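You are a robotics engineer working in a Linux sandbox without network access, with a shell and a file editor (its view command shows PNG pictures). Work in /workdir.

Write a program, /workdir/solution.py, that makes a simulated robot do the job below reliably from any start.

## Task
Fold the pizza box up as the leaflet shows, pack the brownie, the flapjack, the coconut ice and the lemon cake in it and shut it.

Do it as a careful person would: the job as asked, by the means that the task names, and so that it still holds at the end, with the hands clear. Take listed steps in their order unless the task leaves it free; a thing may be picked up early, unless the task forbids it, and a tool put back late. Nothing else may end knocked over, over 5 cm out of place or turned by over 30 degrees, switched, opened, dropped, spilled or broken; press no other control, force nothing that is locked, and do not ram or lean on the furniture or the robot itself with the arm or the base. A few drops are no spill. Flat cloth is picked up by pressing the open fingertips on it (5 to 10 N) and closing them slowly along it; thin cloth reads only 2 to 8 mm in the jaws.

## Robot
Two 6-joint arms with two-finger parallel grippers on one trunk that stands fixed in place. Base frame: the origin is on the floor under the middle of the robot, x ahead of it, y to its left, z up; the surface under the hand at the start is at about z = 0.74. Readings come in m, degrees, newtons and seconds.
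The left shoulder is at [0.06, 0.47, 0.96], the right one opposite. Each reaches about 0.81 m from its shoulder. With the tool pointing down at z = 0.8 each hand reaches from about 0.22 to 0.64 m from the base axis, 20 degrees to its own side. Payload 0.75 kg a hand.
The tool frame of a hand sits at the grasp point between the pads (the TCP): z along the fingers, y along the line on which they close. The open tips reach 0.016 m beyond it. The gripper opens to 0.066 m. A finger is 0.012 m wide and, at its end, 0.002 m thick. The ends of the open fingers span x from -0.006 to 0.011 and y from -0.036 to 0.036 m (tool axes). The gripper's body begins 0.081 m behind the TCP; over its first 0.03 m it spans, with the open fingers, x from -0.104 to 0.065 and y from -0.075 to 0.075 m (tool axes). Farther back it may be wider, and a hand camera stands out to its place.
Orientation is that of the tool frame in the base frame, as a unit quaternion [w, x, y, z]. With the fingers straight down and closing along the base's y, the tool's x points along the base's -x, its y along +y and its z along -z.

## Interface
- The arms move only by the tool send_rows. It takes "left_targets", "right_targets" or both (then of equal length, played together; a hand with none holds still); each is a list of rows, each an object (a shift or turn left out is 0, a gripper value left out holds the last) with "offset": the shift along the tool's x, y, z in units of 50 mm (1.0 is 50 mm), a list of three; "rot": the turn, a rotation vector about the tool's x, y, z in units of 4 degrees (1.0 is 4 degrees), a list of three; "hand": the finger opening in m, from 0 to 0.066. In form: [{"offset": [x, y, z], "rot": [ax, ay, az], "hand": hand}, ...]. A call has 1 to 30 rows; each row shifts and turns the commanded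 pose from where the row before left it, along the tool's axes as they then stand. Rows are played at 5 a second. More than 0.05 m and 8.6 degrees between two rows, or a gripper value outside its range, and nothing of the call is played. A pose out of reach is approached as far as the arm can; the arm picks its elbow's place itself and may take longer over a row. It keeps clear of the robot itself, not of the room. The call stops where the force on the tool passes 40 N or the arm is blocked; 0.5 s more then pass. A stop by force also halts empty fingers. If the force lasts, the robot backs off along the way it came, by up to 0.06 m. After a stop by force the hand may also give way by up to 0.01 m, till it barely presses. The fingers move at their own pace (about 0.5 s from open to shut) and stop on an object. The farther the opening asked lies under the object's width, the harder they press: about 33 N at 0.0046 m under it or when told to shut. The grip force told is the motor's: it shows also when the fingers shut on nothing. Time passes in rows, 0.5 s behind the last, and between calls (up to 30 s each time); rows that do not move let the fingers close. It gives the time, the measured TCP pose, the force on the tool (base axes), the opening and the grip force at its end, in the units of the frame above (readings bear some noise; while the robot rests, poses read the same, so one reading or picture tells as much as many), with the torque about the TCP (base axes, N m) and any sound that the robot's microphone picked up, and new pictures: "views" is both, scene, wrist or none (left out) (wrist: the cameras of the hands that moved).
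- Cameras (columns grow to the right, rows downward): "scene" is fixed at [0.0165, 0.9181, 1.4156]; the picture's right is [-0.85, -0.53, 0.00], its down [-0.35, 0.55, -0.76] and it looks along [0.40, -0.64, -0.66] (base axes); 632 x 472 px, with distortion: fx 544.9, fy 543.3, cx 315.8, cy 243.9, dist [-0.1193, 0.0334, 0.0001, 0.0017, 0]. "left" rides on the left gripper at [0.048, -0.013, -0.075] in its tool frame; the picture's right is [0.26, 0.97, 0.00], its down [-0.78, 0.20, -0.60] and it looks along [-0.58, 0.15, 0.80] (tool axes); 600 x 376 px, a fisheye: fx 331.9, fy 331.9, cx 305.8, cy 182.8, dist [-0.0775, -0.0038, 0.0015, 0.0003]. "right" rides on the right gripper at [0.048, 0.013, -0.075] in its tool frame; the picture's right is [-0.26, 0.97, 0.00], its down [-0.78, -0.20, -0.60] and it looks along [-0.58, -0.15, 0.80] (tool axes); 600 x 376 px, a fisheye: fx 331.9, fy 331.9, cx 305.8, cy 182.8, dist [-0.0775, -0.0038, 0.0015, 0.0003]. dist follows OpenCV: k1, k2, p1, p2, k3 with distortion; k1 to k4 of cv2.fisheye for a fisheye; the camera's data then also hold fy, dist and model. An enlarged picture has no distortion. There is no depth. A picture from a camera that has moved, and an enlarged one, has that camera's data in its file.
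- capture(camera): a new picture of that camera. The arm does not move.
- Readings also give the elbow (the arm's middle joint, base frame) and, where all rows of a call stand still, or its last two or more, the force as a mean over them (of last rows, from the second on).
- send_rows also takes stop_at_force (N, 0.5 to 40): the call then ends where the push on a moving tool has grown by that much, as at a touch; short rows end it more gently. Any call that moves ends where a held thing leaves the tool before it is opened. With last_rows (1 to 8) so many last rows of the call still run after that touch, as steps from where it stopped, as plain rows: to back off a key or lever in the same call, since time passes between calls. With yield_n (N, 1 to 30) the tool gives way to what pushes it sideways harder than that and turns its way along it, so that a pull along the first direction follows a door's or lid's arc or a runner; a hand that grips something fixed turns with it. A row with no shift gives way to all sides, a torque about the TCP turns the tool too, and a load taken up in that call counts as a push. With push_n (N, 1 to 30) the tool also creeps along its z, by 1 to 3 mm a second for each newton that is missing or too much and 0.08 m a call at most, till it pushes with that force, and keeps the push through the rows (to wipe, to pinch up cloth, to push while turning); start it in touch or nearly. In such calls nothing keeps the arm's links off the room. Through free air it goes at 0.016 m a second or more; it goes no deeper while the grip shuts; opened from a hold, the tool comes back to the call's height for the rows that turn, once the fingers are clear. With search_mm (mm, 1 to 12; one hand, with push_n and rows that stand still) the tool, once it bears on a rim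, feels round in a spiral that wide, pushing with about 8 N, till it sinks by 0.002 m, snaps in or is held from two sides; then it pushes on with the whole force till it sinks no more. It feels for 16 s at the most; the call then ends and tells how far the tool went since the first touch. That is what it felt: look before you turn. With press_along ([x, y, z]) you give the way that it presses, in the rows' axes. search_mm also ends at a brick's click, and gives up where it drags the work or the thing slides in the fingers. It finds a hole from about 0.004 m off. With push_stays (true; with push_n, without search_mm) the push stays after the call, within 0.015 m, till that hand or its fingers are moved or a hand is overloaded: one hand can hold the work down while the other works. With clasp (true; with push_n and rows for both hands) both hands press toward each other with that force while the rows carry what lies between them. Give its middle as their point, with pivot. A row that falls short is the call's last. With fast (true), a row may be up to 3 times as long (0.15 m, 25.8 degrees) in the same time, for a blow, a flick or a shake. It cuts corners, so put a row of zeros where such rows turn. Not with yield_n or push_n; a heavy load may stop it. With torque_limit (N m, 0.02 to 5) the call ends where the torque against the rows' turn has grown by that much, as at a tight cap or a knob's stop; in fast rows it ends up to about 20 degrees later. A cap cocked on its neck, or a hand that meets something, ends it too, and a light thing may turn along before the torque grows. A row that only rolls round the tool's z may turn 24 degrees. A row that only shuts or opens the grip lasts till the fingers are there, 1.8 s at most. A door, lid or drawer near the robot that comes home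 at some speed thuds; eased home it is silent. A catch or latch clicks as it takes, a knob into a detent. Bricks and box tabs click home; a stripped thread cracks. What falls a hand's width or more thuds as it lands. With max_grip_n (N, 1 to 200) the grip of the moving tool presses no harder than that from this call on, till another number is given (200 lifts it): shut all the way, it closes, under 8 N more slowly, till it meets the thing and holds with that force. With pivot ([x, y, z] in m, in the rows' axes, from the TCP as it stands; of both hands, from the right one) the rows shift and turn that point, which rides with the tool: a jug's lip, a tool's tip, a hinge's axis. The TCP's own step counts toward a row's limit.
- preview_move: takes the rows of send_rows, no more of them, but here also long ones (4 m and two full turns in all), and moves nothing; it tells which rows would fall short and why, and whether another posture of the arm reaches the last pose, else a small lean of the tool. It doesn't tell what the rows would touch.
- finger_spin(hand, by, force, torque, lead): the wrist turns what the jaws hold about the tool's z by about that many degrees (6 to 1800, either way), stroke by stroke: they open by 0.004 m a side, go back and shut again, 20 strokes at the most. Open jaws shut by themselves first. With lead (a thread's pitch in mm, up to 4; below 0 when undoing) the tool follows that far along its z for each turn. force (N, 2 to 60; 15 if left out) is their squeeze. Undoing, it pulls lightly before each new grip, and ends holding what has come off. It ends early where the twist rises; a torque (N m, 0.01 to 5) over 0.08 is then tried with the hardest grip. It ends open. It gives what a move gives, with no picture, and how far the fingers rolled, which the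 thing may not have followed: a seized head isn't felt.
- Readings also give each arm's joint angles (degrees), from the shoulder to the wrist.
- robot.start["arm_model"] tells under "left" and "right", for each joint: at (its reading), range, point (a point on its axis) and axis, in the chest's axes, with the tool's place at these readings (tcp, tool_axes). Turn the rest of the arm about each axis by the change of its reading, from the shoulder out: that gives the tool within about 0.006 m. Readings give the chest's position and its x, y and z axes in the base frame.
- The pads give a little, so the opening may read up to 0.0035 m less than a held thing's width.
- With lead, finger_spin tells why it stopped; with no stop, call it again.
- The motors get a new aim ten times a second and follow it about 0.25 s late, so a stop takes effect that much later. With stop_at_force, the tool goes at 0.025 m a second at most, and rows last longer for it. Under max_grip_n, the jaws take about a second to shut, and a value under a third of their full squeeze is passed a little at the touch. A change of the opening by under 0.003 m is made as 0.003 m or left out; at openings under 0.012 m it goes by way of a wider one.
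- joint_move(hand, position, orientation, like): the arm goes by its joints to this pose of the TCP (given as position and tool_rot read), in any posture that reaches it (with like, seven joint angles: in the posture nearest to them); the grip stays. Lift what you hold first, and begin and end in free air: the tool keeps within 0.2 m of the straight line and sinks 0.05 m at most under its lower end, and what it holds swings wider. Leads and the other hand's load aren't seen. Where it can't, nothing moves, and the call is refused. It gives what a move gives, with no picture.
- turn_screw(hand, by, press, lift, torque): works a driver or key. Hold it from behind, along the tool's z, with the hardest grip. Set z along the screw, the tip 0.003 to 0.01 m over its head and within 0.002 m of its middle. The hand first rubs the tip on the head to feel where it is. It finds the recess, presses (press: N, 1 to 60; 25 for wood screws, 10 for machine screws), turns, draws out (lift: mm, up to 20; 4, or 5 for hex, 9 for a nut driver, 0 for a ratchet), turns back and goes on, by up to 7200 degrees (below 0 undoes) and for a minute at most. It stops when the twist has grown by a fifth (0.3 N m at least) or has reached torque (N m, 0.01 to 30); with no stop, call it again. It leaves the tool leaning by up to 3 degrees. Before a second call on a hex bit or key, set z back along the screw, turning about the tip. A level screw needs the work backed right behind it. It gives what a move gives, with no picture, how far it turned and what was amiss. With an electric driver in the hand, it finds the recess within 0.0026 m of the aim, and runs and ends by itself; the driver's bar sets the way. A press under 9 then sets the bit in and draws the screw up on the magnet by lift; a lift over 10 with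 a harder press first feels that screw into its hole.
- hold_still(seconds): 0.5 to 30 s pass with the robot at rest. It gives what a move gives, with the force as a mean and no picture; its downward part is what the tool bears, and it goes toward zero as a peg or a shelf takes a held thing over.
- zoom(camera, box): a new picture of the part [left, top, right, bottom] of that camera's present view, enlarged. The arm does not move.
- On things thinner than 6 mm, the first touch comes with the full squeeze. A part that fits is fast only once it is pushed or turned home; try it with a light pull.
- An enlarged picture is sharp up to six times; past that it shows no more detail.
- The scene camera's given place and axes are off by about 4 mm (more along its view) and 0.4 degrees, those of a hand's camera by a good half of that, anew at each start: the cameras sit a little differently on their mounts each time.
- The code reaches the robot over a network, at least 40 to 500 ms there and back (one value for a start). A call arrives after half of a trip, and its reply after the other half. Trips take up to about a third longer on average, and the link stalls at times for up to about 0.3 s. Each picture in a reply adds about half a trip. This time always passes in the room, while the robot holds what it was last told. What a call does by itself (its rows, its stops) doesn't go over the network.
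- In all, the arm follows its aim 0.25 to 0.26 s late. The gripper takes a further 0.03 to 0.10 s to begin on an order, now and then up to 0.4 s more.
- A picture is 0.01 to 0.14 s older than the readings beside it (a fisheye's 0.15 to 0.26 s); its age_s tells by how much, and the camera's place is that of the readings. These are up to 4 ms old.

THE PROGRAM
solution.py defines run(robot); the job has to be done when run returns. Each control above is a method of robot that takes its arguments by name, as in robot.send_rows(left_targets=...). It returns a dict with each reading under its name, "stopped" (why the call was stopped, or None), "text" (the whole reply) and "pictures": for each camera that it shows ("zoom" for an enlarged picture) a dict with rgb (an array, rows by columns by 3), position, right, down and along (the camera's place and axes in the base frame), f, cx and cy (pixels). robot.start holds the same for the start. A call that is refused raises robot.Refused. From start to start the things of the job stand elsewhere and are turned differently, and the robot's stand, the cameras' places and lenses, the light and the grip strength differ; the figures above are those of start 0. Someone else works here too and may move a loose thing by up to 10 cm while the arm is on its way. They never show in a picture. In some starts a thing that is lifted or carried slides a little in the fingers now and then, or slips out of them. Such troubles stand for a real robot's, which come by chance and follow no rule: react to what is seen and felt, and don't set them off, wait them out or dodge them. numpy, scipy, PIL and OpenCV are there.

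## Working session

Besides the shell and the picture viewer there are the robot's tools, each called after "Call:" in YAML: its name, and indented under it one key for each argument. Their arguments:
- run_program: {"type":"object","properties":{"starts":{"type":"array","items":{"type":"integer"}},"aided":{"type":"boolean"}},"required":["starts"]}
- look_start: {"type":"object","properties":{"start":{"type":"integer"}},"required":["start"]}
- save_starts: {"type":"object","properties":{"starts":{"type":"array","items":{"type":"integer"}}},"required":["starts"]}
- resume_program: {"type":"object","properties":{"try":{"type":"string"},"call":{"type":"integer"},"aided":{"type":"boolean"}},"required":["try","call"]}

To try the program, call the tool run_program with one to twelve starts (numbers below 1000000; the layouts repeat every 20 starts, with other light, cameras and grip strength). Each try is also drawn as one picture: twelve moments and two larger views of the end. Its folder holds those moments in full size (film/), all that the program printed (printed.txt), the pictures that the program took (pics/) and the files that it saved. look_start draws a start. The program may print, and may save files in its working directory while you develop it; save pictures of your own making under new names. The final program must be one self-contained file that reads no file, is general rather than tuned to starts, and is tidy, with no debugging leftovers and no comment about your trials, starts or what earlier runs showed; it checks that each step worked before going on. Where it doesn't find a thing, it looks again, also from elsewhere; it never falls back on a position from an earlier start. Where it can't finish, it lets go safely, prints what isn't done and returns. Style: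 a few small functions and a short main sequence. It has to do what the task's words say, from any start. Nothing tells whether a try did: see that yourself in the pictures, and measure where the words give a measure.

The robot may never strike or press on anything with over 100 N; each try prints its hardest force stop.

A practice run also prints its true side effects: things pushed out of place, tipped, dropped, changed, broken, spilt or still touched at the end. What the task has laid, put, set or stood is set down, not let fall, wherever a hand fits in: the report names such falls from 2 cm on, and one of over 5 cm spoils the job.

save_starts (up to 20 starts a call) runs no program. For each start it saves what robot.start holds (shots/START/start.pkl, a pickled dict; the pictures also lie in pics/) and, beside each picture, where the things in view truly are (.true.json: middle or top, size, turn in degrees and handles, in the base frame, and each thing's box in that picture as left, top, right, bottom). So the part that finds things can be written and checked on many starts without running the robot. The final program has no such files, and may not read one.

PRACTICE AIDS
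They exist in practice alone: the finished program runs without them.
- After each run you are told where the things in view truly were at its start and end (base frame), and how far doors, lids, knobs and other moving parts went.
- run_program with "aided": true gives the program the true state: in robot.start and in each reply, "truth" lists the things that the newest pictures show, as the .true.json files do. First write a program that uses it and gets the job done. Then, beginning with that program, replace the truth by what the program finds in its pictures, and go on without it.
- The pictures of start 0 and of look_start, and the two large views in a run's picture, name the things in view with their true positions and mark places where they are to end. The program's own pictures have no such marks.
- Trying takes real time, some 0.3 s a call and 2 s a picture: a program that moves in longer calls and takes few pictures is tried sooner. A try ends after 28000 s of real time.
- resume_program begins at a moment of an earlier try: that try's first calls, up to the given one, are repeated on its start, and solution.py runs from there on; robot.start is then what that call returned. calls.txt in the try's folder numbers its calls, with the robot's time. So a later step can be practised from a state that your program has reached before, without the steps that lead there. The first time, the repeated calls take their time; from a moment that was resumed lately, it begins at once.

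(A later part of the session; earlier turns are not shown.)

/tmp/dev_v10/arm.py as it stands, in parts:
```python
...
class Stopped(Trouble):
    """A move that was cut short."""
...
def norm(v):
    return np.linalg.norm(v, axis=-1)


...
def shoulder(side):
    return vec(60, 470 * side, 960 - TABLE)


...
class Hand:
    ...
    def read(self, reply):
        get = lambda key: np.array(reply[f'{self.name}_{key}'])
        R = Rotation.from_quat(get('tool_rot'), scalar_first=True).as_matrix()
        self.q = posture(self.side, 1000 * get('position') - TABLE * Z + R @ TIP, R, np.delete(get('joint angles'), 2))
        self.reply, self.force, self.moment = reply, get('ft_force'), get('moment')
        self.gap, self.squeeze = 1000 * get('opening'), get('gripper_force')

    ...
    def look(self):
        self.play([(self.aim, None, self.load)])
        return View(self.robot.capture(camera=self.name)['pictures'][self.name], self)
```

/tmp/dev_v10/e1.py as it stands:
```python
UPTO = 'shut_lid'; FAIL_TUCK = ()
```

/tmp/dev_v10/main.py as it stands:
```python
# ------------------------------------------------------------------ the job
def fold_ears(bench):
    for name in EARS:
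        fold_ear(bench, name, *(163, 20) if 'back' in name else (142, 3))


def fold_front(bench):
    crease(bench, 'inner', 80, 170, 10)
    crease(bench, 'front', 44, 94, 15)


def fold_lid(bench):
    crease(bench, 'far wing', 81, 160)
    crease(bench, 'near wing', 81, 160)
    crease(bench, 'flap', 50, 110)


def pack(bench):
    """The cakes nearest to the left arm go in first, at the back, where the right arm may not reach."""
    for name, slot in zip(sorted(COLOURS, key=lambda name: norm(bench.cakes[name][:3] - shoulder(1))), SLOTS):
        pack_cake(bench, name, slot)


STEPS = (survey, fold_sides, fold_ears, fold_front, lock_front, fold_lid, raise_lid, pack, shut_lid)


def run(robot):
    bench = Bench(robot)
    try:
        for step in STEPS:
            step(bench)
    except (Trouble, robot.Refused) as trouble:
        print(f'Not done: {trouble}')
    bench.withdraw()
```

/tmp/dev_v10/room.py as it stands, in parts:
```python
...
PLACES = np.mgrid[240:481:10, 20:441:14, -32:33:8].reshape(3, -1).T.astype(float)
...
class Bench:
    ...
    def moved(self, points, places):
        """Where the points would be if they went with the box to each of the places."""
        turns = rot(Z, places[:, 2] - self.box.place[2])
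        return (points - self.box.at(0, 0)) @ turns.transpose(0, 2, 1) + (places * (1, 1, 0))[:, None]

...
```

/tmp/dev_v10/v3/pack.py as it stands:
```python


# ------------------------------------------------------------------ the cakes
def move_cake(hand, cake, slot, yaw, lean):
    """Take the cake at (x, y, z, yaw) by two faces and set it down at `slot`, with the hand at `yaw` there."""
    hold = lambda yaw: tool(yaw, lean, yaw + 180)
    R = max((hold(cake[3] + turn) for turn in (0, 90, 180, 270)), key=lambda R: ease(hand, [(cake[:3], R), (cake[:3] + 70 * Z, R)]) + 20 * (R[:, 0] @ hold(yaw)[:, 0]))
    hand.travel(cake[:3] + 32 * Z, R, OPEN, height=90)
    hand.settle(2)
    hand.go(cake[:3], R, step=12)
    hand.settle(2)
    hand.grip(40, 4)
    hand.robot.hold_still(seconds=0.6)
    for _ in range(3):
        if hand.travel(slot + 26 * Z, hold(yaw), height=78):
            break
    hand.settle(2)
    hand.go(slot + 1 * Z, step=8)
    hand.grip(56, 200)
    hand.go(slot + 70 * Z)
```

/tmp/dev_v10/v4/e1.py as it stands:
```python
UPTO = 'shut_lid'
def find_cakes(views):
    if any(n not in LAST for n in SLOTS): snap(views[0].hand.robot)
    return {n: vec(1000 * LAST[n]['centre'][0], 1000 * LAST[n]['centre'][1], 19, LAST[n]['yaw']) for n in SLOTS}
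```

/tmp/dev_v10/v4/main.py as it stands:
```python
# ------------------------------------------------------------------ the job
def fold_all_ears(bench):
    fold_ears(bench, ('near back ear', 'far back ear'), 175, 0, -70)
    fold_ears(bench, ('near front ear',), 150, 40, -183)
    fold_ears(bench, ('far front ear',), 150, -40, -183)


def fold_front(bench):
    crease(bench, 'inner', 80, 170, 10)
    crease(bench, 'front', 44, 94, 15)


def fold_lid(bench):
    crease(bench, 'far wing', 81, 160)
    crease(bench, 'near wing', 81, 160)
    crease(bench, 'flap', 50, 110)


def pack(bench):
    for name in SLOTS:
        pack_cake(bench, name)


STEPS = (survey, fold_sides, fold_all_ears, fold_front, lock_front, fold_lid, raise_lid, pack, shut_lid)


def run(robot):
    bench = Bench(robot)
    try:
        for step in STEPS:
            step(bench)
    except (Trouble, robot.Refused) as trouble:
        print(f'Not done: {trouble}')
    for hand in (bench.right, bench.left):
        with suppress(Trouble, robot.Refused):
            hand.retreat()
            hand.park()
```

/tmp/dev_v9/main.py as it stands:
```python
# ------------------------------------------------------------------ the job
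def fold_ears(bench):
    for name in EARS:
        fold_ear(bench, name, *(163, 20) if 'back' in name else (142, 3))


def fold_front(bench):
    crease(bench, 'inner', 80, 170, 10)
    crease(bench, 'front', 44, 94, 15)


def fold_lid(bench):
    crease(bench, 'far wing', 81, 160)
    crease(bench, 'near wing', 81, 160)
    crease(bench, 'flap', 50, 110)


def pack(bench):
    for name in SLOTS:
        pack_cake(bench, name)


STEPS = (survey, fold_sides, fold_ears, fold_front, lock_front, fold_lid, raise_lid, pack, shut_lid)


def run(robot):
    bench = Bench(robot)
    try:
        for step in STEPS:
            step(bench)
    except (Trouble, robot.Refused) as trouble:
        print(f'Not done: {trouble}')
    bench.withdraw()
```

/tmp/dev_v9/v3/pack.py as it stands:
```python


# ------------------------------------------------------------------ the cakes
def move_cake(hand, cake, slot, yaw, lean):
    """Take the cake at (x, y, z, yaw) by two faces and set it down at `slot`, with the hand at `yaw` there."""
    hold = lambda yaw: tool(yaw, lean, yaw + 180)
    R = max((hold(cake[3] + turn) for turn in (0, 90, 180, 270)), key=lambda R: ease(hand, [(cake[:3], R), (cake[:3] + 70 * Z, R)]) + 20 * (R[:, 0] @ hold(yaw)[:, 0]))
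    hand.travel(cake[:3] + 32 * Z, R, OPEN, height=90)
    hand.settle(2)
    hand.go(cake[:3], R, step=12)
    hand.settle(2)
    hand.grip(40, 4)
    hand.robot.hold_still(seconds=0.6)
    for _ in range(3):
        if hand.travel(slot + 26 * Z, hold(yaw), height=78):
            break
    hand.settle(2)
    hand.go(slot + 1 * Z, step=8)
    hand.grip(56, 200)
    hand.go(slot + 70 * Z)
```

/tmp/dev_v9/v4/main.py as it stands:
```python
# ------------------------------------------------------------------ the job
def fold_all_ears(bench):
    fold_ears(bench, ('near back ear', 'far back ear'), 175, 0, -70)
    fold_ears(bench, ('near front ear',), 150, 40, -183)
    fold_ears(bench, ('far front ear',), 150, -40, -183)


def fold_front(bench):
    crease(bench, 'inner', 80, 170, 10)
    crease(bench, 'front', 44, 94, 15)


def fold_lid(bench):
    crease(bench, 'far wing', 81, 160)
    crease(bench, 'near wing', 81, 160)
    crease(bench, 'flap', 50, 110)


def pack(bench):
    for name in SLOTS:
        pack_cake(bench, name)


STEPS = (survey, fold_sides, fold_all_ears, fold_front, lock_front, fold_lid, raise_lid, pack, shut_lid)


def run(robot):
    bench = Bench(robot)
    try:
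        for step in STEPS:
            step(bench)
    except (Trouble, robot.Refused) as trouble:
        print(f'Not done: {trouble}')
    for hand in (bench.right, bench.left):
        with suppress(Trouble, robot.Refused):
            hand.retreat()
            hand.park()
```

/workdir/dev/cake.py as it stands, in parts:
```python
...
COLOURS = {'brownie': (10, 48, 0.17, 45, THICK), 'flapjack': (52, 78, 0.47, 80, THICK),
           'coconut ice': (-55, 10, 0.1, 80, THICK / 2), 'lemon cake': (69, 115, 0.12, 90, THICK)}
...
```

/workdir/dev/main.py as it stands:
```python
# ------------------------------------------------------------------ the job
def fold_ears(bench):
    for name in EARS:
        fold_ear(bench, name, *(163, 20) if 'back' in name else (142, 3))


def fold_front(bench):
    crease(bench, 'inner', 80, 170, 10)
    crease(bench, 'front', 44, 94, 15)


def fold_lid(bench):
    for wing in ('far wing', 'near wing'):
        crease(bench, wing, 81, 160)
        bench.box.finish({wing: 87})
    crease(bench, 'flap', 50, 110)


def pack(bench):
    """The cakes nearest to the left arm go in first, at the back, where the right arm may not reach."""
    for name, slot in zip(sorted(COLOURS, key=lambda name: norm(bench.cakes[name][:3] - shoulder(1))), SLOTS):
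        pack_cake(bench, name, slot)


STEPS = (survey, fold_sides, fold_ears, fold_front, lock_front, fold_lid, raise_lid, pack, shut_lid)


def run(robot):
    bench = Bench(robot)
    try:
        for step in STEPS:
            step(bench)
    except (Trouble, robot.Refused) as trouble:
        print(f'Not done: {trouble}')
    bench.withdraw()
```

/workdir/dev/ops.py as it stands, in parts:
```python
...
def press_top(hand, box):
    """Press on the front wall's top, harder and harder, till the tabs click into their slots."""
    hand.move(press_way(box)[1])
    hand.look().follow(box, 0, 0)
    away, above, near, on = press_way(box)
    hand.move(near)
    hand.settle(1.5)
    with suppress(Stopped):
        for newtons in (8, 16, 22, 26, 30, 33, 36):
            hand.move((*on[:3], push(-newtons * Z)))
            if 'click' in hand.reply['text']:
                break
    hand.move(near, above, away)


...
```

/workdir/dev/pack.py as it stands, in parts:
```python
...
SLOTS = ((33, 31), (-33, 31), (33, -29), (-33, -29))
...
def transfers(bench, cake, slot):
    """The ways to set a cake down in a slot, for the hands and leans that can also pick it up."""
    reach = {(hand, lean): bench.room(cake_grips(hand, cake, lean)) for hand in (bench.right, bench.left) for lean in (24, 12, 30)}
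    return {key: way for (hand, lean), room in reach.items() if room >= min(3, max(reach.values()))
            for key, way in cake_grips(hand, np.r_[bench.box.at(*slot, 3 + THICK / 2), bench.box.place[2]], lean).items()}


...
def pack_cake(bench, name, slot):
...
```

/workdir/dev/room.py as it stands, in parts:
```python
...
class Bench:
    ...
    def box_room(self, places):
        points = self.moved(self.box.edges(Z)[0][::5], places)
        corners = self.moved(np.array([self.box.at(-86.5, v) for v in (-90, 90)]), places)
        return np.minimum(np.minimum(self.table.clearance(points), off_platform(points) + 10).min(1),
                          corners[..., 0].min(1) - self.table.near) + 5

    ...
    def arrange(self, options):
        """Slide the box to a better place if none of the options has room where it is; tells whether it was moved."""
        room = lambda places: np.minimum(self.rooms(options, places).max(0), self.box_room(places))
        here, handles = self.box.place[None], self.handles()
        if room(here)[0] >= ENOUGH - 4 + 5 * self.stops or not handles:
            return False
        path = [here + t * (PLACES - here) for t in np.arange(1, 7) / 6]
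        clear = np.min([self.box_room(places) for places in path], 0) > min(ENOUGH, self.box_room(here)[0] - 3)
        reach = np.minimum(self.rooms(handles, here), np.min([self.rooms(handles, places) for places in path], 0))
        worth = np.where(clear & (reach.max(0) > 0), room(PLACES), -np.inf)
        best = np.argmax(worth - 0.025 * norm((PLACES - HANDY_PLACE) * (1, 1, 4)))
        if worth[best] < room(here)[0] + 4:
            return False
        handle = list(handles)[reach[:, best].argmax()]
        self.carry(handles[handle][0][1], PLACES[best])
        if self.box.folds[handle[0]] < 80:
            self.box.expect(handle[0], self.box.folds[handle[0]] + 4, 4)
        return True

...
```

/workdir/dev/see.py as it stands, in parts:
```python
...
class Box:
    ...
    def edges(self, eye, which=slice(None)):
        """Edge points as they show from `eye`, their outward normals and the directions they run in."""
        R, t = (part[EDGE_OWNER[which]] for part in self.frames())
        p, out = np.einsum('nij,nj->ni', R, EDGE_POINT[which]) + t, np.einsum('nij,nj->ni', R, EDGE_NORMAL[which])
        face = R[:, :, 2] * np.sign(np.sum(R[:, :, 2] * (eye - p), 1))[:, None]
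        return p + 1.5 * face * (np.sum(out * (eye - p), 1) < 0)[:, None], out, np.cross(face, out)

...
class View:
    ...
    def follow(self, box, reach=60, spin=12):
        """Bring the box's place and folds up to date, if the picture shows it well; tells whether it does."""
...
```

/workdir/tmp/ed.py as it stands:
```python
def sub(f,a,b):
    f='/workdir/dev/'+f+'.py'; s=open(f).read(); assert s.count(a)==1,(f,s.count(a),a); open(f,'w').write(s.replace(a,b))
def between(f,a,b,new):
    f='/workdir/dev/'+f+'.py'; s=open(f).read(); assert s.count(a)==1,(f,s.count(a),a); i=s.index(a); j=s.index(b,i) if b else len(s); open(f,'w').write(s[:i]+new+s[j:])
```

View /workdir/tmp/a.png

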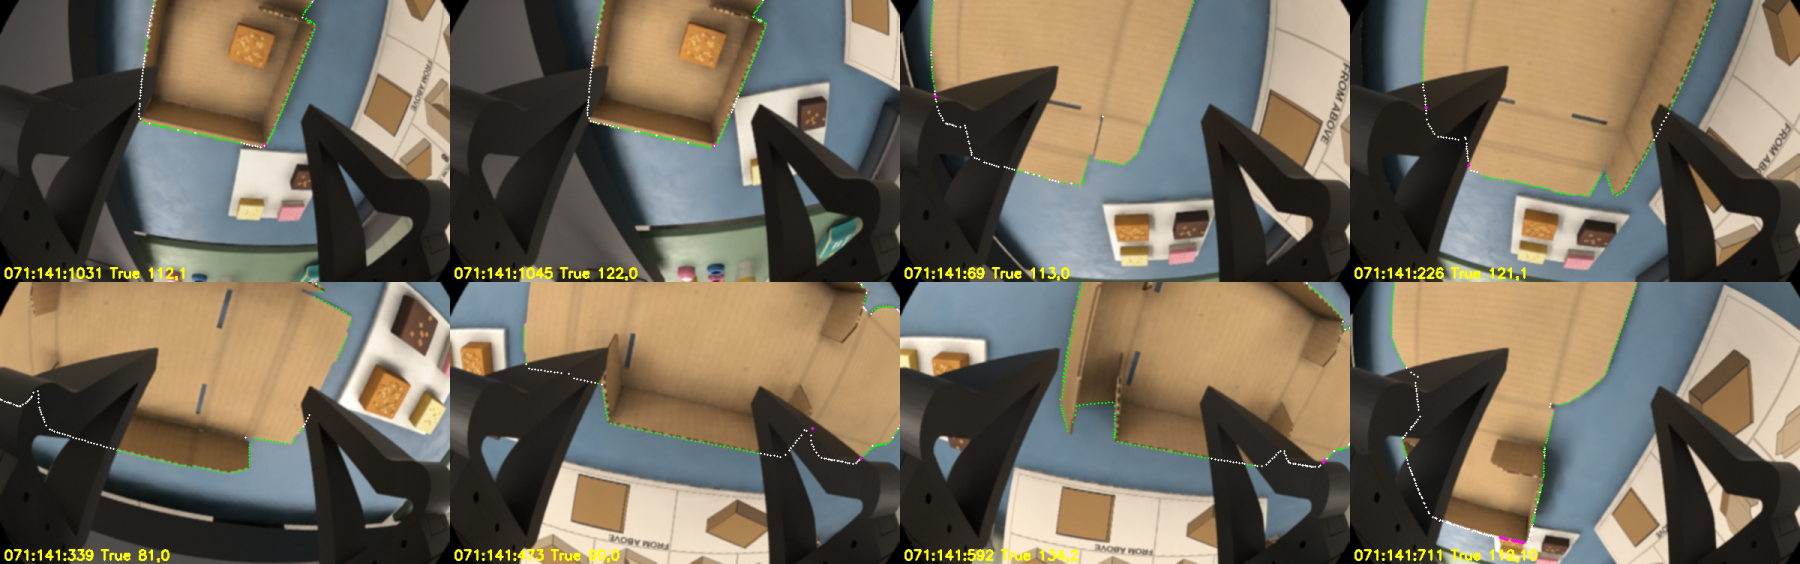

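```bash
cd /workdir/tmp; cat > e.py <<'EOF'
from ed import *
sub('lid',"""    hand.look().follow(box, 0, 0)
""","""    if not hand.look().follow(box, 0, 0):
        raise Stopped('the lid is not where it was pushed')
""")
sub('room',"self.moved(self.box.edges(Z)[0][::5], places)","self.moved(self.box.edges(Z)[0][::3], places)")
sub('room',"""        path = [here + t * (PLACES - here) for t in np.arange(1, 7) / 6]
""","""        path = np.linspace(here, PLACES, 13)[1:]
""")
sub('room',"for places in path], 0))\n        worth","for places in path[2::3]], 0))\n        worth")
between('main','def pack(bench)','STEPS',"""def pack(bench):
    \"\"\"The cakes nearest to the left arm go to the back, where the right arm may not reach.\"\"\"
    slots = dict(zip(sorted(COLOURS, key=lambda name: norm(bench.cakes[name][:3] - shoulder(1))), SLOTS))
    for name in COLOURS:
        pack_cake(bench, name, slots[name])


""")
EOF
python3 e.py; cat plan.py; sed -n '/^STEPS/,$p' ../dev/main.py
```

```text
from lib import *
from multiprocessing import Pool
import time
def stages(b):
    box=b.box; F=box.folds; L,R=b.left,b.right
    for n in sorted(('far side','near side'),key=lambda name: min(ENOUGH,b.room(straddles(b,name))),reverse=True):
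        yield SH[n],lambda:straddles(b,n)
        F[n]=78
    for name in EARS:
        su,sv=np.sign(PANELS[name][1]); ang=163 if sv>0 else 142
        yield SH[name],lambda:{0:[(R,pin_way(box,-62*su*(sv<0),-184,3)),(L,[ear_point(box,name,0,78,36)]+[ear_point(box,name,f) for f in np.linspace(0,ang,9)])]}
        F[name]=90
    yield 'I',lambda:straddles(b,'inner')
    F['inner']=80
    yield 'F',lambda:straddles(b,'front')
    F['front']=50
    yield 'lock',lambda:{0:[(R,press_way(box)+hold_way(box)),(L,[roll_point(box,*v) for v in (((-105, 90), 54, 6), ((-43, 65), 42, 21), ((-72, 19), 11, 0))])]}
    F.update(LOCKED)
    for n in ('far wing','near wing','flap'):
        yield SH[n],lambda:straddles(b,n)
        F[n]=84 if 'wing' in n else 55
    yield 'raise',lambda:{0:[(R, pin_way(box, -86.5, -50, 53)), (L, [lift_point(box, angle) for angle in (0, 30, 60, 85, 106)])]}
    F['back']=38
    for name, slot in zip(sorted(COLOURS, key=lambda name: norm(b.cakes[name][:3] - shoulder(1))), SLOTS):
        yield 'c',lambda: transfers(b,b.cakes[name],slot)
    yield 'shut',lambda:{0:[(L, push_way(box, (20, 60, 100, 130, 159)) + backstop_way(box)),(R, [tuck_point(box, 161, 212, 30, 60, 0, 18), tuck_point(box, 161, 198, 30, 0, 0, 16), tuck_point(box, 161, 165, 32), tuck_point(box, 180, 210, 20)])]}
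def latest(k):
    F=[f for f in sorted(glob.glob('/workdir/runs/06[3-9]_start*/ck_survey.pkl')+glob.glob('/workdir/runs/07*_start*/ck_survey.pkl')) if int(f.split('start')[1].split('/')[0])%20==k]
    return F[-1] if F else None
def one(n):
    f=latest(n)
    if not f: return f'#{n} none'
    b,V=survey_of(f.split('/')[3][:3],f.split('start')[1].split('/')[0]); b.stops=0; b.table=Table(V,b.box,b.cakes.values())
    out=f'#{n} '
    b.carry=lambda way,place: setattr(b.box,'place',place.copy())
    for name,o in stages(b):
        s=''
        if os.environ.get('P') and name not in ('raise','c','shut'): b.box.place=vec(390,150,-5); continue
        for _ in range(3):
            if not b.arrange(o()): break
            s+=f'[{ints(b.box.place)}]'
        r=min(b.room(o()),b.box_room(b.box.place[None])[0])
        best=np.minimum(b.rooms(o(),PLACES).max(0),b.box_room(PLACES)).max() if r<3 else 0
        if name=='c': k=b.choose(o()); name=f'{k[0].name[0]}{k[1]}.{k[2]}:'; s+=' '
        if s or r<5: out+=f' {name}{s}{b.room(o()):.0f}'+(f',{r:.0f}/{best:.0f}' if r<3 else '')
    return out
if __name__=='__main__':
    for s in Pool(2).imap(one,list(map(int,sys.argv[1:])) or range(20)): print(s,flush=True)
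STEPS = (survey, fold_sides, fold_ears, fold_front, lock_front, fold_lid, raise_lid, pack, shut_lid)


def run(robot):
    bench = Bench(robot)
    try:
        for step in STEPS:
            step(bench)
    except (Trouble, robot.Refused) as trouble:
        print(f'Not done: {trouble}')
    bench.withdraw()
```

```bash
cd /workdir/tmp; python3 - <<'EOF'
s=open('plan.py').read()
s=s.replace("""    for name, slot in zip(sorted(COLOURS, key=lambda name: norm(b.cakes[name][:3] - shoulder(1))), SLOTS):
        yield 'c',lambda: transfers(b,b.cakes[name],slot)""","""    slots=dict(zip(sorted(COLOURS, key=lambda name: norm(b.cakes[name][:3] - shoulder(1))), SLOTS))
    for name in COLOURS:
        yield 'c',lambda: transfers(b,b.cakes[name],slots[name])""")
open('plan.py','w').write(s)
EOF
time P=1 timeout 570 python3 plan.py
```

```text
#0  r24.0: 5 r24.0:[330,76,0] 20 r24.0: 20 l24.0: 14
#1  r24.0:[300,118,8] 12 l24.1: 14 r24.0: 19 r24.0: 16
#2  l24.0: 14 r24.0:[320,76,0] 20 r24.0: 20 r24.0: 20
#3  l24.0: 16 r30.0:[350,90,8] 15 r24.0: 15 r24.0: 20
#4  r24.0:[350,90,0] 20 r24.0: 20 r24.0:[360,34,-8] 20 r24.0: 20
#5  r24.0:[340,104,-8] 20 r24.0: 20 l24.0: 14 r30.0: 10
#6  l24.0: 14 l24.0: 14 r30.0: 8 r24.0:[340,104,-8] 20
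#7  r24.0:[340,118,-8] 20 r24.0: 20 r24.0:[300,76,-8] 20 r24.0: 16
#8  r24.0:[350,62,0] 20 r24.0: 20 r24.0: 8 r24.0: 20
#9  r24.0:[340,76,0] 20 r24.0: 20 r30.0: 9 r24.0: 20
#10  r24.0:[310,62,-8] 20 r24.0: 20 r24.0: 20 r12.0: 18
#11  r24.0:[350,104,-8] 20 r24.0:[310,62,-8] 20 r12.0: 18 r24.0: 20
#12  l24.0: 14 r30.0: 9 l24.0: 14 l24.1: 14
#13  r24.0:[340,76,0] 20 r30.0: 9 r24.0: 20 r24.0: 20
#14  r30.0:[340,118,-8] 20 r24.0:[330,48,-8] 20 r24.0: 20 r24.0: 20
#15  r30.0: 9 r24.0:[280,132,0] 20 l24.2: 13 l24.0: 14
#16  raise[370,174,0]20 r24.0:[340,132,0] 20 r30.0: 9 r24.0:[330,76,0] 20 r30.0: 10
#17  r30.0: 9 r24.0:[350,104,-8] 20 r30.0: 10 r24.0:[310,62,-8] 20
#18  r30.0: 8 r24.0:[360,90,-8] 20 r30.0: 13 r24.0:[360,20,0] 20
#19  r24.0:[300,62,-8] 20 r12.0: 7 r24.0: 20 r12.2: 15
real	1m13.696s
user	2m11.844s
sys	0m9.802s
```

```bash
cd /workdir && cat mk.sh && wc -l dev/*.py && cat dev/e1.py && cat dev/main.py
```

```text
#!/bin/bash
# mk.sh [extra dev files]: the program, plus e.g. "dbg e1"
cd /workdir; out=""; for f in arm see cake cal room ops lid pack main "$@"; do out="$out dev/$f.py"; done; cat $out > solution.py; python3 -m py_compile solution.py; date
  301 dev/arm.py
   46 dev/cake.py
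   68 dev/cal.py
  161 dev/dbg.py
    1 dev/e1.py
   19 dev/e_id.py
    7 dev/e_loc.py
   16 dev/e_run.py
   37 dev/e_s1.py
  125 dev/lid.py
   36 dev/main.py
  359 dev/ops.py
  141 dev/pack.py
  181 dev/room.py
  253 dev/see.py
 1751 total
UPTO = 'shut_lid'; FAIL_TUCK = (154,); DROPS = {(140, 1): 0.3, (141, 2): 0.85, (146, 1): 0.65, (148, 3): 0.95, (151, 2): 0.1}
# ------------------------------------------------------------------ the job
def fold_ears(bench):
    for name in EARS:
        fold_ear(bench, name, *(163, 20) if 'back' in name else (142, 3))


def fold_front(bench):
    crease(bench, 'inner', 80, 170, 10)
    crease(bench, 'front', 44, 94, 15)


def fold_lid(bench):
    for wing in ('far wing', 'near wing'):
        crease(bench, wing, 81, 160)
        bench.box.finish({wing: 87})
    crease(bench, 'flap', 50, 110)


def pack(bench):
    """The cakes nearest to the left arm go to the back, where the right arm may not reach."""
    slots = dict(zip(sorted(COLOURS, key=lambda name: norm(bench.cakes[name][:3] - shoulder(1))), SLOTS))
    for name in COLOURS:
        pack_cake(bench, name, slots[name])


STEPS = (survey, fold_sides, fold_ears, fold_front, lock_front, fold_lid, raise_lid, pack, shut_lid)


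def run(robot):
    bench = Bench(robot)
    try:
        for step in STEPS:
            step(bench)
    except (Trouble, robot.Refused) as trouble:
        print(f'Not done: {trouble}')
    bench.withdraw()
```

```bash
cd /workdir && cat dev/pack.py
```

```text
# ------------------------------------------------------------------ the cakes
SLOTS = ((33, 31), (-33, 31), (33, -29), (-33, -29))
QUARTERS = vec(90, 0, 180, -90)
LOOKOUTS = ((330, -170, 0), (400, -300, 60), (420, -100, -70), (260, -260, 0), (300, -40, -50), (300, -360, 50))


def survey(bench):
    """Calibrate the arms on the flat blank, find the cakes and map the table."""
    bench.right.park()
    bench.box, views = calibrate([bench.left, bench.right])
    for view in views:
        view.develop()
    for i, (x, y, yaw) in enumerate(LOOKOUTS):
        with suppress(Stopped):
            bench.right.travel(vec(x, y, 220), tool(yaw), OPEN)
        views.append(bench.right.look())
        if i >= 2:
            bench.cakes, match = find_cakes([view for view in views if view.hand is bench.right])
            if match > 0.55 - 0.06 * i:
                bench.table = Table(views, bench.box, bench.cakes.values())
                return
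    raise Trouble('the cakes are not to be seen clearly')


def cake_grips(hand, cake, lean):
    """The four ways to stand at a cake at (x, y, z, yaw) with the fingers on two of its faces."""
    return {(hand, lean, i): [(hand, [(vec(*cake[:2], z), tool(yaw, lean, yaw + 180), OPEN, FREE) for z in (80, cake[2])])]
            for i, yaw in enumerate(cake[3] + QUARTERS)}


def transfers(bench, cake, slot):
    """The ways to set a cake down in a slot, for the hands and leans that can also pick it up."""
    reach = {(hand, lean): bench.room(cake_grips(hand, cake, lean)) for hand in (bench.right, bench.left) for lean in (24, 12, 30)}
    return {key: way for (hand, lean), room in reach.items() if room >= min(3, max(reach.values()))
            for key, way in cake_grips(hand, np.r_[bench.box.at(*slot, 3 + THICK / 2), bench.box.place[2]], lean).items()}


def spread(points, middle, yaw):
    """Half the side of the square round `middle`, turned by `yaw`, that goes through each point."""
    return abs((points - middle) @ rot(Z, yaw))[..., :2].max(-1)


def in_box(box, cake):
    return spread(cake[:3], box.at(0, 0), box.place[2]) < 62


def finger_room(bench, name, yaw):
    """How far the open fingers at a cake are from the box's walls and from the other cakes."""
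    tips = bench.cakes[name][:3] + np.outer((-35, 35), vec(-sin(yaw), cos(yaw), 0))
    return np.min([abs(spread(tips, bench.box.at(0, 0), bench.box.place[2]) - 88) - 15,
                   *(spread(tips, cake[:3], cake[3]) - CAKE / 2 for other, cake in bench.cakes.items() if other != name)])


def spot(bench, hand, name, middle, reach=150):
    """Look for a cake round `middle` and note its place; tells whether it is seen."""
    view = hand.look()
    cake, _ = find_cake([view], name, middle, reach, middle[2] - THICK / 2)
    base = 3 if in_box(bench.box, cake) else SLAB * (bench.table.off_slab(cake) < 0)
    cake, match = find_cake([view], name, cake, 15, base)
    if match > 0.25:
        bench.cakes[name] = cake
    return match > 0.25


def seek(bench, name, middle):
    """Search the slab, the box and the table round `middle` for a cake that is not where it was."""
    bench.left.park()
    for x, y, yaw in ((*(middle[:2] - (30, 60)), 60), (bench.box.place[0] - 30, -60, 90), *LOOKOUTS):
        with suppress(Stopped):
            bench.right.travel(vec(x, y, 170), tool(yaw), OPEN)
            if spot(bench, bench.right, name, middle):
                return
    raise Trouble(f'the {name} is not to be seen')


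def take(bench, hand, lean, name):
    """Line the hand up over a cake, checking by eye, and grip it gently; returns the pose in which it was gripped."""
    cake = bench.cakes[name]
    rooms = bench.rooms(cake_grips(hand, cake, lean), bench.box.place[None])[:, 0]
    yaw = cake[3] + QUARTERS[np.minimum(rooms, [finger_room(bench, name, yaw) for yaw in cake[3] + QUARTERS]).argmax()]
    hand.travel(cake[:3] + 28 * Z, tool(yaw, lean, yaw + 180), OPEN)
    for _ in range(4):
        hand.settle(2)
        aimed = cake
        if not spot(bench, hand, name, aimed):
            seek(bench, name, aimed)
            break
        cake = bench.cakes[name]
        shift, turn = norm(cake[:2] - aimed[:2]), (cake[3] - yaw + 45) % 90 - 45
        if shift > 25:
            break
        p, R, yaw = cake[:3], tool(yaw + turn, lean, yaw + turn + 180), yaw + turn
        hand.go(p + 28 * Z, R)
        if shift < 6 and abs(turn) < 8:
            hand.go(p, R, step=12)
            hand.grip(36, 4)
            hand.play([(hand.aim, None, FREE)] * 2)
            if 38 < hand.gap < 52:
                return p, R
            break
    raise Stopped(f'the {name} is not in the fingers')


def release(hand, p, R):
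    hand.go(p + Z, R, step=8)
    hand.grip(56, 200)
    hand.go(p + 30 * Z, R)


def pack_cake(bench, name, slot):
    box, viewpoint = bench.box, (0, 60)
    options = lambda: transfers(bench, bench.cakes[name], slot)

    def done():
        bench.inspect(*viewpoint)
        cake = bench.cakes[name]
        return in_box(box, cake) and spread(cake[:3], box.at(*slot), box.place[2]) < 20 + 10 * bench.stops

    def step():
        hand, lean, i = bench.prepare(options, *viewpoint)
        p, R = options()[hand, lean, i][0][1][1][:2]
        hand.other.park()
        source = take(bench, hand, lean, name)
        try:
            hand.travel(p + 64 * Z, R, height=78)
            hand.settle(2)
        except Stopped:
            hand.travel(source[0] + 20 * Z, source[1], height=78)
            release(hand, *source)
            raise
        if hand.gap < 38:
            seek(bench, name, (p + source[0]) / 2)
            return
        release(hand, p, R)
        bench.cakes[name] = np.r_[p, box.place[2]]
        hand.go(p + 85 * Z + 38 * R[:, 0], R, OPEN)
        spot(bench, hand, name, p, 40)

    bench.persist(f'the {name} is not in the box', done, step, 6)
```

```bash
cd /workdir && cat dev/arm.py
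```

```text
"""Fold the pizza box, pack the four cakes and shut it.

Lengths are in mm and angles in degrees. The world frame is the base frame with z = 0 on the table.
The box frame has its origin in the middle of the box's floor, v toward the lid and u across.
"""
import re
from contextlib import suppress
from itertools import cycle

import cv2
import numpy as np
from scipy import ndimage
from scipy.optimize import least_squares
from scipy.spatial.transform import Rotation

X, Y, Z = np.eye(3)
TABLE = 740.0
DOWN = np.diag([-1.0, 1.0, -1.0])
OPEN = 66.0


class Trouble(Exception):
    """A step that cannot be done."""


class Stopped(Trouble):
    """A move that was cut short."""


def rot(axis, degrees=1.0):
    return Rotation.from_rotvec(np.multiply.outer(degrees, axis), degrees=True).as_matrix()


def rotvec(R):
    return Rotation.from_matrix(R).as_rotvec(degrees=True)


def sin(degrees):
    return np.sin(np.radians(degrees))


def cos(degrees):
    return np.cos(np.radians(degrees))


def atan(y, x):
    return np.degrees(np.arctan2(y, x))


def norm(v):
    return np.linalg.norm(v, axis=-1)


def vec(*values):
    return np.array(values, float)


# ------------------------------------------------------------------ arms
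UPPER, FORE, WRIST, REACH = np.hypot(60, 300), 300.0, 199.7, 600.0
TIP = vec(2.5, 0, 16)
FLANGE = np.array([[0, 0, 1], [0, 1, 0], [-1, 0, 0.0]])
LIMITS = np.array([[-175, 175], [-102, 68], [24, 176], [-172, 172], [8, 124], [-172, 172.0]])
NEUTRAL = vec(0, 0, 90, 0, 60, 0)
STIFFNESS = vec(68, 280, 215, 74, 130, 22)
SAG = vec(0, 2.3, 2.0, 5, 4, 0)


def tool(yaw, lean=0, toward=0):
    """Fingers down, turned by `yaw`, with the wrist leaning toward the compass direction `toward`."""
    return rot(vec(-sin(toward), cos(toward), 0), lean) @ rot(Z, yaw) @ DOWN


def shoulder(side):
    return vec(60, 470 * side, 960 - TABLE)


def kinematics(side, q):
    """The point between the fingertips, the tool's axes, and each joint's axis and place."""
    p, R, joints = shoulder(side), np.eye(3), []
    links = (0 * X, vec(60, 0, 300), 0 * X, FORE * X, 0 * X, WRIST * X + FLANGE @ TIP)
    for axis, angle, link in zip((-side * Z, Y, Y, -side * X, Y, -side * X), q - vec(0, 0, 90, 0, 0, 0), links):
        joints.append((R @ axis, p))
        R = R @ rot(axis, angle)
        p = p + R @ link
    return p, R @ FLANGE, np.array(joints)


def wrist(side, p, R):
    """The wrist's place, from the shoulder."""
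    return p - R @ (TIP + WRIST * Z) - shoulder(side)


def posture(side, p, R, near=NEUTRAL):
    """The joint angles that put the fingertips at p with axes R, with the wrist's rolls nearest to `near`."""
    w = wrist(side, p, R)
    d = np.clip(norm(w), 10, UPPER + FORE - 1e-3)
    heading, rise = atan(w[..., 1], w[..., 0]), atan(w[..., 2], norm(w[..., :2]))
    a = np.degrees(np.arccos((UPPER ** 2 + d ** 2 - FORE ** 2) / (2 * UPPER * d)))
    b = np.degrees(np.arccos((FORE ** 2 + d ** 2 - UPPER ** 2) / (2 * FORE * d)))
    M = (rot(Y, rise - b) @ rot(Z, -heading) @ R @ FLANGE.T).T
    q = np.stack([-side * heading, 90 - rise - a - atan(60, 300), a + b + atan(60, 300), -side * atan(M[0, 1], -M[0, 2]),
                  atan(np.hypot(M[0, 1], M[0, 2]), M[0, 0]), -side * atan(M[1, 0], M[2, 0])], -1)
    return near + (q - near + 180) % 360 - 180


def slack(q):
    """Degrees left to the nearest joint limit or to a straight wrist."""
    return np.minimum(q - LIMITS[:, 0], LIMITS[:, 1] - q).min(-1)


def above(side, p, R, height):
    """The point over p at `height` or more, drawn toward the shoulder as far as the arm's reach requires."""
    p = vec(*p[:2], max(height, p[2]))
    x, y, z = wrist(side, p, R)
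    return p - vec(x, y, 0) * max(0, 1 - np.sqrt(REACH ** 2 - z ** 2) / np.hypot(x, y))


def hull(gap):
    """The outermost points of a hand, from its fingertips' middle in tool axes."""
    half = [(x * (6 + 0.34 * z), gap / 2 + 2 + 0.38 * z, -z) for z in (25, 48, 66) for x in (1, -1)]
    half += [(16, 75, -88), (-20, 75, -88), (16, 75, -114), (-20, 75, -114),
             (63, 28, -86), (63, 28, -110), (-110, 22, -105), (-114, 22, -150), (0, 35, -216)]
    return np.array(half + [(x, -y, z) for x, y, z in half])


def push(force, lever=0 * X):
    """The load of a force (N) that the hand is to exert at `lever` from the fingertips' middle."""
    return np.r_[force, np.cross(lever, force) / 1000]


FREE = push(0 * X)


class Hand:
    """One arm, commanded in true poses: joint offsets, sag, friction and softness are allowed for.

    A waypoint is (fingertips' middle, tool axes, opening, load), with the load as `push` gives it."""

    def __init__(self, robot, name):
        self.robot, self.name, self.side = robot, name, 1 if name == 'left' else -1
        self.offsets, self.mount_error, self.gains = np.zeros(6), np.zeros(6), np.ones(3)
        self.opening, self.parked, self.height, self.other = OPEN, False, 110, None
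        self.read(robot.start)
        picture, (p, R, _) = robot.start['pictures'][name], kinematics(self.side, self.q)
        axes = np.transpose([picture['right'], picture['down'], picture['along']])
        self.mount = (R.T @ (1000 * np.array(picture['position']) - TABLE * Z - p),
                      R.T @ Rotation.from_matrix(axes).as_matrix())
        self.sync()

    def read(self, reply):
        get = lambda key: np.array(reply[f'{self.name}_{key}'])
        R = Rotation.from_quat(get('tool_rot'), scalar_first=True).as_matrix()
        self.q = posture(self.side, 1000 * get('position') - TABLE * Z + R @ TIP, R, np.delete(get('joint angles'), 2))
        self.reply, self.force, self.moment = reply, get('ft_force'), get('moment')
        self.gap, self.squeeze = 1000 * get('opening'), get('gripper_force')

    def sync(self):
        """Command the pose that the arm is in, so that the rows have a known pose to count from."""
        self.aim, self.target, self.load, self.lead, self.trim = self.q, self.q, FREE, np.zeros(6), np.zeros(6)
        self.sent = self.q + self.give(self.q, FREE)[0]
        p, R, _ = kinematics(self.side, self.sent)
        try:
            self.read(self.robot.joint_move(
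                hand=self.name, position=list((p - R @ TIP + TABLE * Z) / 1000), like=list(np.insert(self.sent, 2, 0)),
                orientation=list(Rotation.from_matrix(R).as_quat(scalar_first=True))))
            self.synced = True
        except self.robot.Refused:
            self.sent, self.synced = self.q, False

    def give(self, q, load):
        """How far each joint must be commanded past q to bear the arm and the load, and the play of its friction."""
        p, R, joints = kinematics(self.side, q)
        tip, mass = (np.cross(joints[:, 0], point - joints[:, 1]) / 1000 for point in (p, p - 116 * R[:, 2]))
        bend = np.degrees(np.c_[tip, joints[:, 0]] @ load / STIFFNESS)
        return SAG * mass[:, 2] + bend, vec(0.23, 1.58 * abs(mass[1, 2]), 0.45, 0.17, 0.13, 0.3)

    def pose(self):
        return kinematics(self.side, self.q + self.offsets)[:2]

    def goal(self):
        return kinematics(self.side, self.aim + self.offsets)[:2]

    def camera(self, q, offsets, mount_error):
        p, R, _ = kinematics(self.side, q + offsets)
        return p + R @ (self.mount[0] + mount_error[:3]), R @ rot(mount_error[3:]) @ self.mount[1]

    def rows(self, q, opening, load):
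        """One row to the joint angles q, or two where one would be too long."""
        give, play = self.give(q, load)
        self.lead = np.clip(self.lead + 7 * (q + self.trim - self.target), -play, play)
        self.target = q + self.trim
        p0, R0, _ = kinematics(self.side, self.sent)
        self.aim, self.load, self.sent = q, load, q + give + self.trim + self.lead
        p1, R1, _ = kinematics(self.side, self.sent)
        shift, turn = R0.T @ (p1 - R1 @ TIP - p0 + R0 @ TIP), rotvec(R0.T @ R1)
        n = int(max(norm(shift) / 49, norm(turn) / 8.5)) + 1
        grip = {} if opening is None else {'hand': float(np.clip(opening, 0, OPEN)) / 1000}
        self.opening = self.opening if opening is None else opening
        return [{'offset': list(shift @ rot(turn, i / n) / 50 / n), 'rot': list(turn / 4 / n), **grip} for i in range(n)]

    def steps(self, waypoints, step):
        """Joint angles, opening and load for each row along straight lines through the waypoints."""
        q, p0, R0, g0, f0 = self.aim + self.offsets, *self.goal(), self.opening, self.load
        for p, R, g, f in waypoints:
            r, t = rotvec(R @ R0.T), 0
            dt = full = 1 / np.ceil(max(norm(p - p0) / step, norm(r) / 7.6, norm(f - f0) / 3.5, 0.1))
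            while t < 1 - 1e-6:
                s = min(1, t + dt)
                then = posture(self.side, p0 + s * (p - p0), rot(r, s) @ R0, q)
                if slack(then - self.offsets) < min(0, slack(q - self.offsets) - 0.5):
                    raise Stopped(f'the {self.name} arm cannot reach far enough')
                if abs(then - q).max() > 16:
                    dt /= 2
                    continue
                q, t, dt = then, s, min(full, 2 * dt)
                yield q - self.offsets, None if g is None else g0 + s * (g - g0), f0 + s * (f - f0)
            p0, R0, g0, f0 = p, R, g0 if g is None else g, f

    def play(self, steps, **options):
        """Play the steps, going on after a slip in the fingers; tells whether there was none."""
        steps, self.parked = list(steps), False
        rows = [(i, row) for i, step in enumerate(steps) for row in self.rows(*step)]
        for first in range(0, len(rows), 30):
            owners, targets = zip(*rows[first:first + 30])
            reply = self.robot.send_rows(**{self.name + '_targets': list(targets)}, **options)
            self.read(reply)
            if reply['stopped'] or 'out of reach' in reply['text']:
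                self.sync()
                if f'{self.other.name} hand' in (reply['stopped'] or ''):
                    self.other.read(reply)
                    self.other.sync()
                slip = re.search(r'(?:row (\d+).*)?held thing left', reply['stopped'] or '')
                if not slip:
                    raise Stopped(f'the {self.name} arm was held up')
                self.play(steps[owners[int(slip[1] or 0) - 1]:], **options)
                return False
        if norm(self.load[:3]) > 12 and norm(self.force) < 4:
            self.sync()
            raise Stopped(f'the {self.name} hand presses on nothing')
        return True

    def move(self, *waypoints, step=35, **options):
        return self.play(self.steps(waypoints, step), **options)

    def go(self, p, R=None, opening=None, load=FREE, **options):
        return self.move((p, self.goal()[1] if R is None else R, opening, load), **options)

    def grip(self, opening, newtons):
        return self.play([(self.aim, opening, self.load)], max_grip_n=newtons)

    def travel(self, p, R, opening=None, height=None):
        """Go up, swing across above the work by the joints, and go down to p."""
        (here, attitude), height = self.goal(), height or self.height
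        rises = [(above(self.side, here, attitude, z), attitude, None, FREE) for z in (min(110, height), height) if here[2] < z - 5]
        steps = list(self.steps(rises, 40))
        start = (steps[-1][0] if steps else self.aim) + self.offsets
        end = posture(self.side, above(self.side, p, R, height), R)
        if slack(end - self.offsets) < 0:
            raise Stopped(f'the {self.name} arm cannot reach far enough')
        way = [kinematics(self.side, q) for q in np.linspace(start, end, 11)]
        pace = max(max(norm(a[0] - b[0]) / 42, norm(rotvec(a[1].T @ b[1])) / 7.8) for a, b in zip(way, way[1:]))
        for q in np.linspace(start, end, int(max(10 * pace, abs(end - start).max() / 16)) + 2)[1:]:
            point, axes, _ = kinematics(self.side, q)
            steps.append((posture(self.side, above(self.side, point, axes, height), axes, q) - self.offsets, opening, FREE))
        self.trim = np.zeros(6)
        self.play(steps)
        if not self.synced or norm(self.pose()[0] - self.goal()[0]) > 12:
            self.sync()
            self.play(steps[-1:])
        if p[2] < height:
            self.go(p, R)

    def park(self):
        if not self.parked:
            self.travel(vec(280, 410 * self.side, 240 + 30 * self.side), tool(0), OPEN, max(140, self.height, self.goal()[0][2]))
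            self.parked = True

    def retreat(self):
        """Ease the grip, and draw back and up out of whatever the hand was doing."""
        p, R = self.pose()
        if p[2] < 110:
            with suppress(Stopped):
                self.go(p, R)
                self.grip(min(OPEN, self.gap + 28), 200)
            with suppress(Stopped):
                self.move(*[(above(self.side, p - 15 * R[:, 2], R, z), R, None, FREE) for z in (0, 125)])

    def settle(self, tolerance=2):
        """Correct what is left between the hand and its goal."""
        for _ in range(3):
            (p, _), (goal, R) = self.pose(), self.goal()
            if norm(goal - p) < tolerance:
                return
            self.trim = self.trim + posture(self.side, goal + 0.7 * (goal - p), R, self.aim) - self.offsets - self.aim
            self.play([(self.aim, None, self.load)])

    def look(self):
        self.play([(self.aim, None, self.load)])
        return View(self.robot.capture(camera=self.name)['pictures'][self.name], self)
```

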